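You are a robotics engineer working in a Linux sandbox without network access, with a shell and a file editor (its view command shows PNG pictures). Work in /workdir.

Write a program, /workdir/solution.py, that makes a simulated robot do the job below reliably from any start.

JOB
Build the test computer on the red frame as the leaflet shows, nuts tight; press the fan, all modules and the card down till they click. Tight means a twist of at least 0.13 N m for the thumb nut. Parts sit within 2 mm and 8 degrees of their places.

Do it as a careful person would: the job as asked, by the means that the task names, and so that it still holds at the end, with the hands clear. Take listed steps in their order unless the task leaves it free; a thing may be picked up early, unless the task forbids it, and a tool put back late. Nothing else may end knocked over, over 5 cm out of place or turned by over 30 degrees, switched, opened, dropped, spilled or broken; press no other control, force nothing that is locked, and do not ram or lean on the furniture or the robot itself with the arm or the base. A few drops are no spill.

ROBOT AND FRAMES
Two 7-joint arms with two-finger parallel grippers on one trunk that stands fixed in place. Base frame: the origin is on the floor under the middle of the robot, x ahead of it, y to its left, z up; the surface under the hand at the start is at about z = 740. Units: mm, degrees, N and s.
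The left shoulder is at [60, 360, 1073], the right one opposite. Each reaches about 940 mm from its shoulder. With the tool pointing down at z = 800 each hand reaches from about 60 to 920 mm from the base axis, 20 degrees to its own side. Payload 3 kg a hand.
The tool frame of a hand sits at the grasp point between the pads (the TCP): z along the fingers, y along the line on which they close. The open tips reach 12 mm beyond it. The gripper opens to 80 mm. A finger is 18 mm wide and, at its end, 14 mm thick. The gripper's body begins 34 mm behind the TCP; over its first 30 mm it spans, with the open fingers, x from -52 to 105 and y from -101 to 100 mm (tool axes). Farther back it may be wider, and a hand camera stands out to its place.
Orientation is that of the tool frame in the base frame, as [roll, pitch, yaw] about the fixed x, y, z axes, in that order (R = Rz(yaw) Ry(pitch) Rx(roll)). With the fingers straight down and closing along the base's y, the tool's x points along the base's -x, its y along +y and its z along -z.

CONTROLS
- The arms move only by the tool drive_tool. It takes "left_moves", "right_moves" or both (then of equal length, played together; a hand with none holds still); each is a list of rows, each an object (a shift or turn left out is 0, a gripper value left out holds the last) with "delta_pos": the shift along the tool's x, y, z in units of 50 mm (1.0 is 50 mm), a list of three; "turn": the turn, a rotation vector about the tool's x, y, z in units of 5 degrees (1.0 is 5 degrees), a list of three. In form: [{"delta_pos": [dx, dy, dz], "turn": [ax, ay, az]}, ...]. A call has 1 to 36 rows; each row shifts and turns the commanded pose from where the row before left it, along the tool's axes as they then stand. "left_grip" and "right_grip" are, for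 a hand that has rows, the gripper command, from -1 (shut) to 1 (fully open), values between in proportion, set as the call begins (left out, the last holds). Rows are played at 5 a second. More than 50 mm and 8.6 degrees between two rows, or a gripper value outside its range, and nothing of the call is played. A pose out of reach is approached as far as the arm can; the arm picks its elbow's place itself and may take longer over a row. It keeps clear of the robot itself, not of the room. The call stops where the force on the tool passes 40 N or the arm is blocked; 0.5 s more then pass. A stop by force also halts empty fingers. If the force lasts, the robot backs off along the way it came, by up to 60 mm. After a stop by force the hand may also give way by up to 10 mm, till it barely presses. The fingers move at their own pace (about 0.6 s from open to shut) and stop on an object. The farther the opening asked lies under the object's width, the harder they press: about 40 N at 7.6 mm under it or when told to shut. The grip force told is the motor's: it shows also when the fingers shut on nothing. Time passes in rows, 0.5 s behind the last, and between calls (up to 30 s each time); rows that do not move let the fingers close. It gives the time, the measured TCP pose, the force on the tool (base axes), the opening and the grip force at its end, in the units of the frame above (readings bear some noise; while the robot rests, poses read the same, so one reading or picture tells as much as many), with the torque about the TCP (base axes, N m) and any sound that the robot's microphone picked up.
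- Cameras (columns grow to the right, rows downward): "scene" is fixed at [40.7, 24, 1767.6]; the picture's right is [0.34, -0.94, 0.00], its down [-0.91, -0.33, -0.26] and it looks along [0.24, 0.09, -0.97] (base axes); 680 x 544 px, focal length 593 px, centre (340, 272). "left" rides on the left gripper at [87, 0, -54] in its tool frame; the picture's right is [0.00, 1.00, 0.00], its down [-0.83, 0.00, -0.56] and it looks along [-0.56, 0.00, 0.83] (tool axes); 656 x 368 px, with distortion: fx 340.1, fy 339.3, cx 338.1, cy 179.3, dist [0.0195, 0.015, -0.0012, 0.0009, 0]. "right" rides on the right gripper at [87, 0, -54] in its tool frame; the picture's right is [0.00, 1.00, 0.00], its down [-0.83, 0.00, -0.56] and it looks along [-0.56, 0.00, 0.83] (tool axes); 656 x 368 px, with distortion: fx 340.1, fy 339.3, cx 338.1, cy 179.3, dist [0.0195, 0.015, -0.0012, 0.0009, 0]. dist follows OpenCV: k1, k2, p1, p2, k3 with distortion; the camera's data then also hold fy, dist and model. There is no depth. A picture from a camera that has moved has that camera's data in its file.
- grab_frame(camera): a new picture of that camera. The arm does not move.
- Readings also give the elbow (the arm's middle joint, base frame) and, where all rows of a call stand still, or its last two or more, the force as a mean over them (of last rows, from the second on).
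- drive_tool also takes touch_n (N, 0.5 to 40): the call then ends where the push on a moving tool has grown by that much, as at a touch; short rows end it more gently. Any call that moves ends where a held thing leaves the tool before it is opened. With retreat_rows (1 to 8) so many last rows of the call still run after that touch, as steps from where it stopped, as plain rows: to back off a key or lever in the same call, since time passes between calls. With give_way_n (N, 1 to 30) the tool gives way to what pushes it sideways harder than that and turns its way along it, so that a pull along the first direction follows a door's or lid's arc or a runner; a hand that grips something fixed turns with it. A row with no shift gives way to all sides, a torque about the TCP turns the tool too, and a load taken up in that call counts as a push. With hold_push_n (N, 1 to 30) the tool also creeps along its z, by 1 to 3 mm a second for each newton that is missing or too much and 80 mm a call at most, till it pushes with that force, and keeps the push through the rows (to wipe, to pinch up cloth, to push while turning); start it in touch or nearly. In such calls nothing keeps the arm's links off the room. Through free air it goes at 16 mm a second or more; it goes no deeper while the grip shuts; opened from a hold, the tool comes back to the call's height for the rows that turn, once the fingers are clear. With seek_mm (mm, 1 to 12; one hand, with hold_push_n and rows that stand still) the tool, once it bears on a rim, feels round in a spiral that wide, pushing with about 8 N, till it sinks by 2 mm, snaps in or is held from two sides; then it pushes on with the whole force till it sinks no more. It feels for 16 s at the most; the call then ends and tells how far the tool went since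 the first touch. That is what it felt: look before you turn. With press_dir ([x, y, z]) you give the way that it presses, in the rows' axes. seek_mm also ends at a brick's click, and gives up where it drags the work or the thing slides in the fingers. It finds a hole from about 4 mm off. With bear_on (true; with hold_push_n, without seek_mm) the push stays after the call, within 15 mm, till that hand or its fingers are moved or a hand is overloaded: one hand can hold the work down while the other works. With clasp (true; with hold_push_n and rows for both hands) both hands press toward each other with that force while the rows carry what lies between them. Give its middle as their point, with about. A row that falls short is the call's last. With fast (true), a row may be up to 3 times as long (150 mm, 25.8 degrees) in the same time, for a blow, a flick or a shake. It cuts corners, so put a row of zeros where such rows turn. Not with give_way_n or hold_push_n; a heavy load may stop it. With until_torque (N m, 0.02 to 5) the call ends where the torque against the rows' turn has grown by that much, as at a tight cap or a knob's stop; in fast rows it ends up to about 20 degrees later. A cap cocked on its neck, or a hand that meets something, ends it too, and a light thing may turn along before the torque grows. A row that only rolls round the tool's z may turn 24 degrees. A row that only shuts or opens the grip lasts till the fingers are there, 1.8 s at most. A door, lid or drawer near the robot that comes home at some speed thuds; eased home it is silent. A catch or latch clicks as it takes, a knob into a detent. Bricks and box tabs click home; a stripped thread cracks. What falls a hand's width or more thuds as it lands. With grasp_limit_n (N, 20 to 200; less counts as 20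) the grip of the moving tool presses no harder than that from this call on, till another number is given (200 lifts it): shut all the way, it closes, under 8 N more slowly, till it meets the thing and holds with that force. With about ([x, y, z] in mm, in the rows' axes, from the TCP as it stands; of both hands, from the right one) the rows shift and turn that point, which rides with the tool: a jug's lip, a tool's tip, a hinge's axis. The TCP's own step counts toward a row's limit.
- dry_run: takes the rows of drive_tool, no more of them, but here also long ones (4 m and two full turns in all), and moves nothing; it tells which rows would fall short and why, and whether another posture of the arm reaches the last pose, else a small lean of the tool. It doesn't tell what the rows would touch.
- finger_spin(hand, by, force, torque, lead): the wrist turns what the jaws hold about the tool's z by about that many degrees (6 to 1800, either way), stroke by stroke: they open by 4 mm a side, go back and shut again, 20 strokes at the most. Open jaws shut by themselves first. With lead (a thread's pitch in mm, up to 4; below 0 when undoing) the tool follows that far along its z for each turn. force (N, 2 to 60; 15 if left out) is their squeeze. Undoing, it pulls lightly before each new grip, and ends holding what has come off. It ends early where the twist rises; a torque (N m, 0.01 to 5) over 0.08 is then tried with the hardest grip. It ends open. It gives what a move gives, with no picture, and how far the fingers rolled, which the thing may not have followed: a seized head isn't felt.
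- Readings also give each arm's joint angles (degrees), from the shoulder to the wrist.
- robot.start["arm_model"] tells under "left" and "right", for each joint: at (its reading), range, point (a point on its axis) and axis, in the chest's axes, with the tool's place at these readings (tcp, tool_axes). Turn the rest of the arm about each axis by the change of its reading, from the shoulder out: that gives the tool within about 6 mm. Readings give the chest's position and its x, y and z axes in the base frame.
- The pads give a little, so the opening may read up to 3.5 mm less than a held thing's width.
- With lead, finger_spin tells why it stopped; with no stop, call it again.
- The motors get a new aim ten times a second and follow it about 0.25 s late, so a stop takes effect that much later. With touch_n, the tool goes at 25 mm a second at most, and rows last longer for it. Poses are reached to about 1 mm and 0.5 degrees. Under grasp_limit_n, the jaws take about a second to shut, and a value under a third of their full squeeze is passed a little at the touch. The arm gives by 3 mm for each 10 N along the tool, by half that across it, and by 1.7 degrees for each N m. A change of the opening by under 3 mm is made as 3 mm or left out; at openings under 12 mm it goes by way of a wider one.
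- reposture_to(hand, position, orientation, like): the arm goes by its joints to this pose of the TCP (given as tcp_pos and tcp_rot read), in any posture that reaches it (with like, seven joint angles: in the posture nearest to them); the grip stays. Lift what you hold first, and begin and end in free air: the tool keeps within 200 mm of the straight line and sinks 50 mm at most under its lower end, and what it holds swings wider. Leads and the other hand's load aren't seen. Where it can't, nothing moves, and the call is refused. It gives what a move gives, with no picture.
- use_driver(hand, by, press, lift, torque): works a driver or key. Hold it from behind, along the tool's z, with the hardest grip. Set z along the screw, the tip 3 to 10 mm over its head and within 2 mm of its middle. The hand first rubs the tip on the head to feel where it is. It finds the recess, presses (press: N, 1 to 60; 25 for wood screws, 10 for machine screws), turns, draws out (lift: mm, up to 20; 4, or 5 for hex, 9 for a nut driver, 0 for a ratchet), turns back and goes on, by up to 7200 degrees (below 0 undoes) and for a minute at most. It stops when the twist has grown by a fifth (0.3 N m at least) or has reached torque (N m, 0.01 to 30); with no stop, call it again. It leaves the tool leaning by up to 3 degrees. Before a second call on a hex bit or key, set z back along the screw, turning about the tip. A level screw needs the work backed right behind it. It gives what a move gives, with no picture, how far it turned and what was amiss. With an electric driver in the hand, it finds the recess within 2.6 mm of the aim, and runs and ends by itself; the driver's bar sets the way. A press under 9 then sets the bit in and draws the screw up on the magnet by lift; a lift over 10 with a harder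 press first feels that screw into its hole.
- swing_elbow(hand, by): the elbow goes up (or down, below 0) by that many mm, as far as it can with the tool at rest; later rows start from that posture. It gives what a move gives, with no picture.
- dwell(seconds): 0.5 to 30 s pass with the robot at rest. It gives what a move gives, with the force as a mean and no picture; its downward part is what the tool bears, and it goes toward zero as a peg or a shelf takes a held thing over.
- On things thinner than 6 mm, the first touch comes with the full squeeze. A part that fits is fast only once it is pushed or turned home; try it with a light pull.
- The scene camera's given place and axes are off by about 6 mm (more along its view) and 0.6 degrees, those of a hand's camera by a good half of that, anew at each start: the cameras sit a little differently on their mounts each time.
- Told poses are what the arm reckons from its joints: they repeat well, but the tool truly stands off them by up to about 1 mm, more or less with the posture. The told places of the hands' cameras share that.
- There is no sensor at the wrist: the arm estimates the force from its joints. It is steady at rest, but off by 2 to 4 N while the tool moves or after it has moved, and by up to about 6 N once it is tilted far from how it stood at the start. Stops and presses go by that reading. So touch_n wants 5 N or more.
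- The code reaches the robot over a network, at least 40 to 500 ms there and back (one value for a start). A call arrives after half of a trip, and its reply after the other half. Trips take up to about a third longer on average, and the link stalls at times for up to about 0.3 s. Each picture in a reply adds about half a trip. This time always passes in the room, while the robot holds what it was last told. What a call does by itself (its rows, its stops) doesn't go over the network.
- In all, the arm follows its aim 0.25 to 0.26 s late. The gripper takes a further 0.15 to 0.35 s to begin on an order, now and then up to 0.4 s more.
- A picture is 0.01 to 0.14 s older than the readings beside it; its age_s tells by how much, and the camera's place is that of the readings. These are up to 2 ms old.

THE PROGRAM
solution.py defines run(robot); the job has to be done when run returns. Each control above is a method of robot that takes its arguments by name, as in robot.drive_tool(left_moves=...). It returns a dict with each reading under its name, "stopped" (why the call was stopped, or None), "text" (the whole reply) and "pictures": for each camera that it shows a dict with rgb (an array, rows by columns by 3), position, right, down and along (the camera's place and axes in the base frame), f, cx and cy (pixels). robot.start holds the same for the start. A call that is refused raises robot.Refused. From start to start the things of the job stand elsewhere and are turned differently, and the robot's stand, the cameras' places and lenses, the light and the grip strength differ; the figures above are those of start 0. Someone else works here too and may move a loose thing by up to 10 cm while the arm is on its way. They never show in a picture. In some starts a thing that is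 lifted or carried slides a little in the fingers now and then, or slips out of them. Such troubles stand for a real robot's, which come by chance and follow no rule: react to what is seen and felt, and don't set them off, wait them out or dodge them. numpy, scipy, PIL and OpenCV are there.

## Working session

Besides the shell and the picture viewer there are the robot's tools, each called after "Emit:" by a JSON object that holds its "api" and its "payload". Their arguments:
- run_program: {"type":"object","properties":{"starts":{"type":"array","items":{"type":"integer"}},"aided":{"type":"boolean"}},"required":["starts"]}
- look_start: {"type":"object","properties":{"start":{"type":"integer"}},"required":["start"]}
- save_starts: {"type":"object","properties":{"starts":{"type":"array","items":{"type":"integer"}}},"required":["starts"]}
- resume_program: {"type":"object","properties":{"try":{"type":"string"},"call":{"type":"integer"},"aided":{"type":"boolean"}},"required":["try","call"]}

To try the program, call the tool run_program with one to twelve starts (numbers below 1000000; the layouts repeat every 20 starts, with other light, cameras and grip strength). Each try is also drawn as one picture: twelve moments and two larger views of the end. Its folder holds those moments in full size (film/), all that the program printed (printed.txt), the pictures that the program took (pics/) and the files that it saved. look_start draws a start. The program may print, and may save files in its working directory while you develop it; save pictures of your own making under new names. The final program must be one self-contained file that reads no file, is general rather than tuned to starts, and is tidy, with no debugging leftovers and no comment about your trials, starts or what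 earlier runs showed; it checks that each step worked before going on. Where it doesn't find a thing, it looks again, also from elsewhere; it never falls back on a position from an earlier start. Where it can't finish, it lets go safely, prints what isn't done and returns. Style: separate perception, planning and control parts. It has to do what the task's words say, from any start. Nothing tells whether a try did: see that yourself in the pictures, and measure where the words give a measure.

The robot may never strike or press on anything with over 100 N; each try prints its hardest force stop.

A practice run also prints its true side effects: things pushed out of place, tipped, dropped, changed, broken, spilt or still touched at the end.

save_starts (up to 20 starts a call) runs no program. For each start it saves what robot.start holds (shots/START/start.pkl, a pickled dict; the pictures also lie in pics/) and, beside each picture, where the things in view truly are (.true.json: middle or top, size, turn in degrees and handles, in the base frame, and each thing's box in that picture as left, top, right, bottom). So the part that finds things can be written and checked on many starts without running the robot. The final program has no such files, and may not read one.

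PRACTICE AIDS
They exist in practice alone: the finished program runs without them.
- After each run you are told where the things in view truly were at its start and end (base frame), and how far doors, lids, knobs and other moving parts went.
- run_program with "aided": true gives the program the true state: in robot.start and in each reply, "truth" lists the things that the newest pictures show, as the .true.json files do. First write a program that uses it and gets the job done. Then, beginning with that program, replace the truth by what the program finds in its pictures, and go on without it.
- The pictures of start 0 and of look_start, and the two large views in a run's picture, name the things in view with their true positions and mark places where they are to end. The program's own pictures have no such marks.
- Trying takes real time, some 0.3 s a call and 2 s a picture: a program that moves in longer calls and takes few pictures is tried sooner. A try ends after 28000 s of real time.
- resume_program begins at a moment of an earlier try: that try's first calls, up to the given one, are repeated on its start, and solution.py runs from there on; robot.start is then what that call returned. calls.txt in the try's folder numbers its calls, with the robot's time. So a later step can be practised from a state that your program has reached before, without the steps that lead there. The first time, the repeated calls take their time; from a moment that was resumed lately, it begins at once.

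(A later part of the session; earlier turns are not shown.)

View /tmp/m1.png

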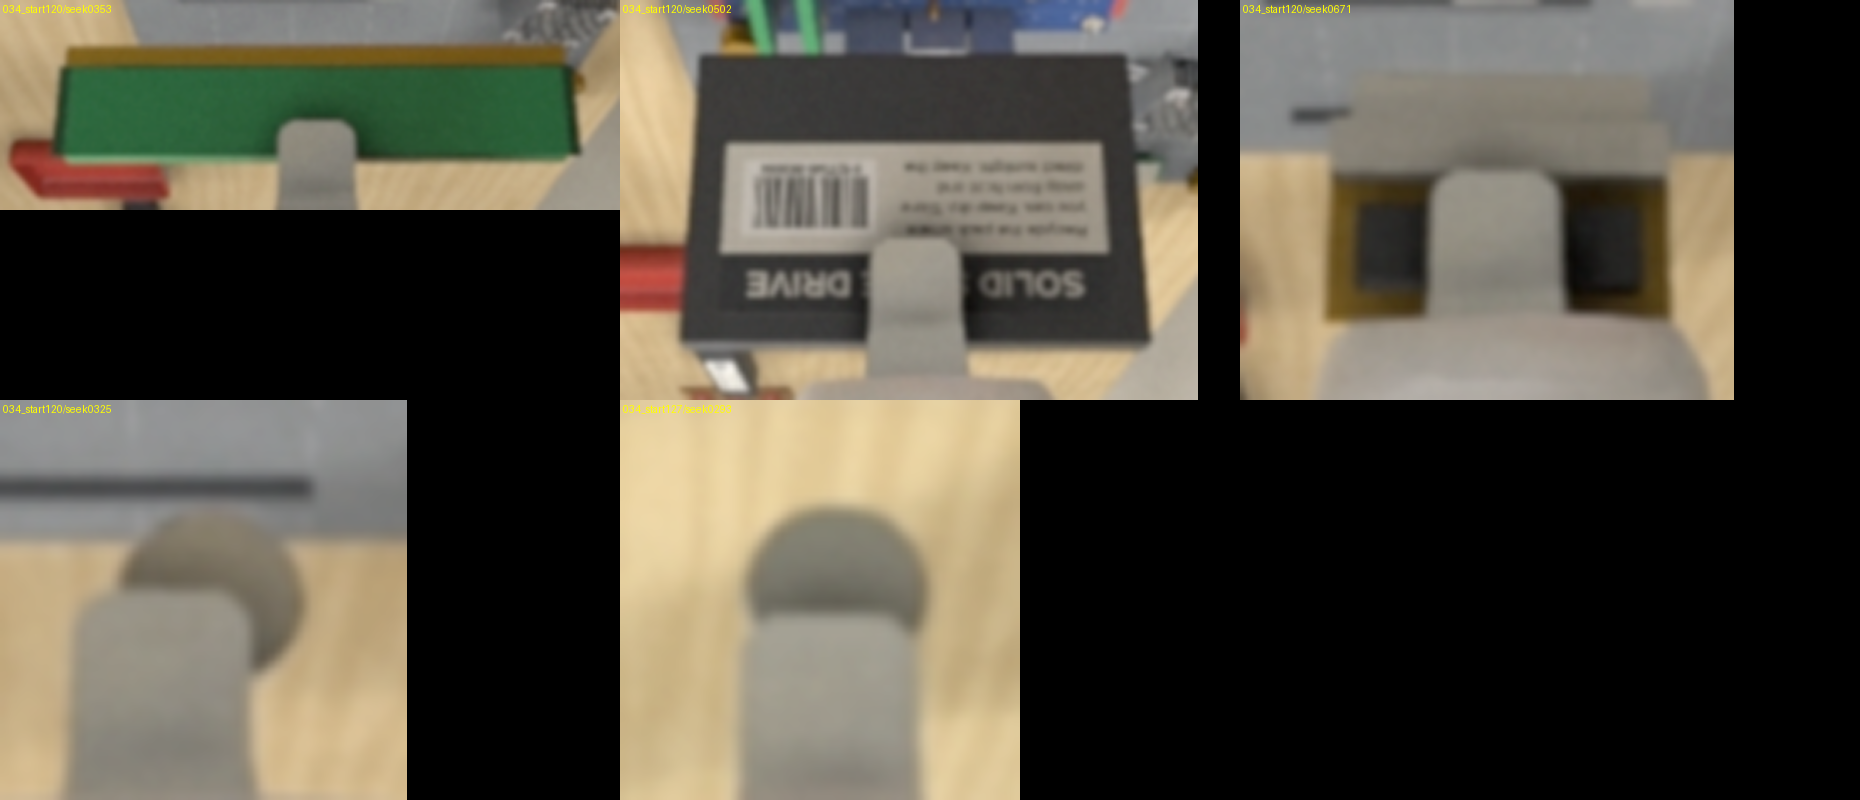

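```bash
cd /workdir && wc -l src/* dev/*.py && cat src/25_parts* src/26_kinds*
```

```text
     9 src/00_head.py
    98 src/10_geometry.py
   164 src/20_shapes.py
    64 src/25_parts.py
   139 src/26_kinds.py
    32 src/27_hand.py
   260 src/30_vision.py
   243 src/35_finding.py
   152 src/38_tracking.py
    99 src/50_kinematics.py
   129 src/55_planning.py
   296 src/56_grasping.py
   221 src/60_arm.py
    77 src/65_survey.py
   130 src/70_handling.py
   185 src/75_fitting.py
   115 src/80_job.py
    45 dev/ba.py
    44 dev/base.py
    38 dev/base2.py
    12 dev/dm.py
    44 dev/e.py
    30 dev/geo.py
   179 dev/hooks.py
    61 dev/kin.py
    18 dev/mont.py
    24 dev/orth.py
     6 dev/sub.py
    27 dev/t_find.py
    31 dev/t_plan.py
    54 dev/t_sv.py
    14 dev/td.py
   100 dev/tools.py
    18 dev/v.py
    14 dev/v2.py
     8 dev/v3.py
   108 dev/x_common.py
  3288 total
# The parts, each in the axes that it has in the finished computer: x toward the drive's
# slot, y toward the memory modules, z up.
CORNERS = [(-1, 1), (1, 1), (-1, -1), (1, -1)]
HOLES = [(78.0 * i, 78.0 * j) for i, j in CORNERS]


def at_corners(half, solid):
    return [piece for i, j in CORNERS for piece in solid(half * i, half * j)]


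# The frame's origin lies on its top, in the middle of the four studs.
FRAME = Shape(
    box((-96.65, 152.65), 94.65, (-4.5, 0), "red"),
    at_corners(78, lambda x, y: cylinder(x, y, 2, (0, 10.5), "hole", False) + cylinder(x, y, 1.8, (10.5, 20), "metal")),
    socket(130, 0, 7.4, 53.5, (0, 16), "black"))
SPACER = Shape(cylinder(0, 0, 6, 6, "white"), cylinder(0, 0, 2.1, 6.02, "hole"))
NUT = Shape(cylinder(0, 0, 10, (-5, 5), "gold"), cylinder(0, 0, 5, (-10, -5), "gold"),
            cylinder(0, 0, 2.0, (-10.02, 5.02), "hole"))
BOARD = Shape(
    box(85, 85, (-1.6, 0), "blue"),
    at_corners(78, lambda x, y: cylinder(x, y, 4.7, (-0.1, 0.02), "ring") + cylinder(x, y, 2.3, (-0.1, 0.04), "hole")),
    box(68, around(64, 3.8), (0, 7.3), "gold"), box(68, around(44, 3.8), (0, 7.3), "gold"),
    box((-85, -63), (6, 32), (0, 26), "metal"), box((-85, -63), (-20, 4), (0, 22), "metal"),
    box((-85, -63), (-41, -23), (0, 28), "metal"),
    box(around(-10, 17), around(-6, 17), (0, 2.4), "white"),
    box((-31, -29), around(-6, 21.2), (0, 5.7), "black"), box((9, 11), around(-6, 21.2), (0, 5.7), "black"),
    [piece for x in ((-29, -22), (2, 9)) for y in ((-27.2, -25.2), (13.2, 15.2))
     for piece in box(x, y, (0, 5.7), "black", False)],
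    cylinder(-42, -6, 1.6, (0, 16.5), "gold"), cylinder(22, -6, 1.6, (0, 16.5), "gold"),
    [piece for y in range(-18, 23, 10)
     for piece in cylinder(42, y, 3, (0, 7.2), "black", False) + cylinder(42, y, 2.9, (7.2, 7.4), "metal")],
    box((54, 74), (-8, 12), (0, 0.8), "black"), box((-50, -42), (22, 30), (0, 0.8), "black"),
    box((-55, -45), (-57, -47), (0, 0.8), "black"), box((4, 12), (-52, -44), (0, 0.8), "black"),
    socket(-24, -44, 12.3, 3.8, (0, 7.4), "black"), socket(52, -42, 26, 6.1, (0, 10), "metal"),
    socket(-15, -72, 28, 3.4, (0, 7), "black"))
PROCESSOR = Shape(box(18.9, 18.9, (0, 1.6), "green"), box(15.7, 15.7, (1.6, 4.7), "metal"))
SINK = Shape(
    box(25, 25, (0, 24), "metal"), box(39, 7, (0, 2.7), "metal"),
    cylinder(-32, 0, 2.3, (-0.02, 2.72), "hole"), cylinder(32, 0, 2.3, (-0.02, 2.72), "hole"),
    at_corners(20, lambda x, y: cylinder(x, y, 1.6, (24, 31), "metal", False)))
FAN = Shape(box(25, 25, (0, 15), "black"), cylinder(0, 0, 7.5, (14, 15.02), "white"),
            at_corners(20, lambda x, y: cylinder(x, y, 1.9, (-0.02, 15.02), "hole")))
CELL = Shape([(np.array([[-10, -1.6, 0], [10, 1.6, 20]], float), 1, MATERIAL_NAMES.index("steel"), True)])
MEMORY = Shape(box(63, 2.8, (8, 31.5), "green"), box(66.5, 0.7, (0, 31), "green"))
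DRIVE = Shape(box(3.5, 50, (0, 70), "black"))
POWER = Shape(box(26, 0.8, (17.5, 40), "gold"), box(26, 5, (8, 17.5), "white"), box(23, 3.5, (0, 8), "white"),
              [piece for x in (-16, 0, 16) for piece in box(around(x, 5), 5.4, (22, 34.5), "black")])
CARD = Shape(box(42, 0.9, (7, 52), "red"), box(25, 0.9, (0, 7), "gold"),
             box((-42, -22), 7, (32, 48), "metal"), box(7.8, 2, (20, 35.6), "black"))

# The work mat with what is fixed on it, in the axes of the frame as that stands on it at first.
MAT = Shape(box((-322, 378), (-190, 120), (-18, -10), "grey"), box(1500, 1500, (-80, -18), "hole", False))
HOLDERS = Shape(
    socket(208, 35, 6.3, 70, (-10, 5), "grey"), socket(254, 35, 6.3, 70, (-10, 5), "grey"),
    socket(310, 40, 6.8, 53.3, (-10, 5), "grey"), socket(353, -10, 4.7, 13.2, (-10, 0.7), "grey"),
    socket(253, -87, 45.3, 4.1, (-10, 6), "grey"), socket(266, -153, 29.2, 8.2, (-10, 5.4), "grey"),
    [piece for x in (-180, -280) for piece in box(around(x, 3), (-38, 82), (-10, -3), "grey", False)],
    box(around(-282, 12), around(-135, 12), (-10, -3), "grey", False), cylinder(367, 110, 6, (-10, -7), "metal", False))
FRAME_TOP = 758.0  # the frame on the mat on the table

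# The room behind the mat in which the leaflet leans, and that round an arm's column and shoulder.
LEAFLET = Shape(box((-310, 400), (0, 400), (-20, 340), "hole", False))
LEAFLET_POSE = shift(0, 152, -18) @ turn("x", -36.4)
COLUMN = Shape(*[cylinder(0, 0, radius, z, "white") for radius, z in ((104, (-350, -225)), (88, (-225, -75)), (130, 75))])
X, Y, Z = np.eye(3)
SHUT = 0.4  # the opening of fingers with nothing between them is less than this


class Pinch:
    """A way to hold a part: a point between the pads, depth mm ahead of the TCP, and the line across them.

    lean is the most that the fingers may lean from the part's z while it is put in (below 0: not for that).
    leeway is how far along each of the part's axes the pads may lie off the point where they must.
    """

    def __init__(self, point, across, width, depth, lean=30.0, cost=0.0, leeway=(0, 0, 0)):
        self.pose = frame_from(across, Y if across[2] else -Z, point)
        self.width, self.depth, self.lean, self.cost, self.leeway = width, depth, lean, cost, leeway

    def feels_right(self, gap):
        """Whether the fingers' opening suits the pinch, as the pads give a little."""
        return -3.6 < gap - self.width < 1.5 and (gap > SHUT or self.width < 2)


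def all_round(width, depth, leeway, asides=(0,)):
    return [Pinch(aside * turn("z", yaw)[:3, 0], turn("z", yaw)[:3, 1], width, depth, 10 if aside else 25,
                  0.6 * (yaw % 30 > 0) + 1.5 * abs(aside), (0, 0, leeway))
            for yaw in range(0, 180, 15) for aside in asides]


def tipped(axis, period, *angles):
    return [(turn(axis, angle), period) for angle in angles]


def yaws(step):
    return [turn("z", yaw) for yaw in range(0, 360, step)]


class Kind:
    """A sort of part: how it shows in a picture, how it can stand or lie, and how it can be held.

    cue and spot: what marks it out from above, and the radius of that mark.
    stances: the turns in which it can rest, each with the yaw after which it looks the same again.
    alike: the turns after which it fits its place as before.  stands: its poses in the mat's holders.
    thin: it stands upright only in a slot.
    """

    def __init__(self, name, shape, cue, spot, stances, pinches, alike=(np.eye(4),), stands=(), thin=False):
        self.name, self.shape, self.cue, self.spot = name, shape, cue, spot
        self.stances, self.pinches, self.alike, self.stands, self.thin = stances, pinches, alike, stands, thin
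        self.round = stances[0][1] == 0
        self.along = np.eye(3)[np.diff(shape.bounds, axis=0)[0, :2].argmax()]  # the longer of its level axes
        self.cloud = shape.surface(max(shape.radius / 12, 2.0))

    def orientations(self):
        step = float(np.clip(np.degrees(6 / self.shape.radius), 9, 30))
        return [turn("z", yaw) @ stance for stance, period in self.stances
                for yaw in np.linspace(0, period, max(int(period / step), 1), endpoint=False)]


SPACERS = Kind("spacer", SPACER, "bright", 6, tipped("y", 0, 0) + tipped("y", 180, 90),
               all_round(12, 8.5, 5, (0, 3, -3)) + [Pinch((0, 0, 0), Z, 12, 8.5, -1, 1, (5, 5, 0))], yaws(30))
NUTS = Kind("thumb nut", NUT, "gold", 10, tipped("y", 0, 0, 180) + tipped("y", 360, 45, 90), all_round(20, 10, 2),
            yaws(30))
BOARDS = Kind("board", BOARD, "blue", 80, tipped("y", 360, 0), [Pinch((-10, 9, 3.5), X, 42.5, 10, 16)])
PROCESSORS = Kind("processor", PROCESSOR, "green", 22, tipped("y", 90, 0),
                  [Pinch((0, 0, 0.9), Y, 38, 10), Pinch((0, 0, 3.2), Y, 31.4, 10.9, 10, 7)],
                  stands=[shift(-282, -135, -3) @ turn("z", 5)])
CELLS = Kind("clock cell", CELL, "bright", 8, tipped("x", 180, 0) + tipped("x", 0, 90),
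             [Pinch((x, 0, 16.5), Y, 3.2, 8, 46, abs(x) / 4) for x in (0, 4, -4)],
             [shift(z=10) @ turn("y", angle) @ shift(z=-10) for angle in range(-45, 46, 15)],
             [shift(353, -10, -10) @ turn("z", 90)], thin=True)
SINKS = Kind("heat sink", SINK, "ribbed", 25, tipped("y", 180, 0), [Pinch((0, 0, 21), Y, 50, 8)], yaws(180))
FANS = Kind("fan", FAN, "hub", 8, tipped("y", 90, 0), [Pinch((0, 0, 7.5), across, 50, 7.5, 16) for across in (X, Y)],
            yaws(90))
MEMORIES = Kind("memory module", MEMORY, "green", 25, tipped("x", 180, 0, 90),
                [Pinch((0, 0, 28), Y, 5.6, 10, 8), Pinch((40, 0, 28), Y, 5.6, 10, 8, 3),
                 *[Pinch((-10, y, 15.7), Z, 31.5, 10, -1) for y in (-0.7, 0.7)]],
                stands=[shift(x, 35, -10) @ turn("z", 90) for x in (208, 254)], thin=True)
DRIVES = Kind("drive", DRIVE, "dark", 40, tipped("y", 180, 0, 90),
              [Pinch((0, 0, 60), X, 7, 4), Pinch((0, 35, 60), X, 7, 4, 8, 3), Pinch((0, -15, 35), Z, 70, 10, -1)],
              stands=[shift(310, 40, -10)], thin=True)
POWERS = Kind("power module", POWER, "gold", 20, tipped("x", 180, 0) + tipped("x", 360, 90),
              [Pinch((0, 0, 28), Y, 10.8, 8, 16), Pinch((0, 0, 13), X, 52, 8, -1)],
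              stands=[shift(266, -153, -10)], thin=True)
CARDS = Kind("card", CARD, "red", 32, tipped("x", 360, 0, 90, -90),
             [Pinch((-5, 0, 45), Y, 1.6, 6, 8), Pinch((14, 0, 45), Y, 1.6, 6, 8, 1), Pinch((28, 0, 45), Y, 1.6, 6, 8, 2),
              *[Pinch((-32, y, 45.3), X, 20, 9, -1) for y in (-4.7, 4.7)],
              *[Pinch((-32, y, 40), Z, 16, 9, -1) for y in (-4.7, 4.7)]],
             stands=[shift(253, -87, -10) @ turn("z", yaw) for yaw in (0, 180)], thin=True)

# What is in the kit, large parts first.
KIT = {BOARDS: 1, DRIVES: 1, MEMORIES: 2, CARDS: 1, POWERS: 1, SINKS: 1, FANS: 1, PROCESSORS: 1, CELLS: 1,
       NUTS: 4, SPACERS: 4}


class Part(Body):
    def __init__(self, kind, pose):
        super().__init__(kind.shape, pose)
        self.kind = kind
        self.score, self.shots = 1.0, []  # how sure it is that the part is there, and the near shots of it

    @property
    def cloud(self):
        return apply(self.pose, self.kind.cloud)

    @property
    def tilt(self):
        return angle_between(self.pose[:3, 2], UP)

    @property
    def face(self):
        """The normal of the part's broadest side."""
        return self.pose[:3, np.diff(self.shape.bounds, axis=0).argmin()]

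    @property
    def slope(self):
        """How far the part is from lying on its broadest side."""
        return abs(wrapped(angle_between(self.face, UP), 180))


class Step:
    """One part of the leaflet: its seat on the frame (base None) or on another part, and how it is made fast.

    mouth is the height over the seat at which the part meets its studs, pins or slot.
    """

    def __init__(self, kind, base, seat, mouth, fastening=None):
        self.kind, self.base, self.seat, self.mouth, self.fastening = kind, base, seat, mouth, fastening


STEPS = [
    *[Step(SPACERS, None, shift(x, y, 6), 20) for x, y in HOLES],
    Step(BOARDS, None, shift(z=13.6), 8),
    *[Step(NUTS, BOARDS, shift(x, y, 10), 7.8, "screw") for x, y in HOLES],
    Step(PROCESSORS, BOARDS, shift(-10, -6, 2.4), 3.3),
    Step(CELLS, BOARDS, shift(-24, -44), 7.4),
    Step(SINKS, BOARDS, shift(-10, -6, 7.4), 9.1),
    Step(FANS, SINKS, shift(z=24), 7, "click"),
    *[Step(MEMORIES, BOARDS, shift(0, y, 1.2), 6.1, "click") for y in (44, 64)],
    Step(DRIVES, None, shift(130), 16),
    Step(CARDS, BOARDS, shift(-15, -72, 0.7), 7.0, "click"),
    Step(POWERS, BOARDS, shift(52, -42, 1.8), 8.2, "click")]
```

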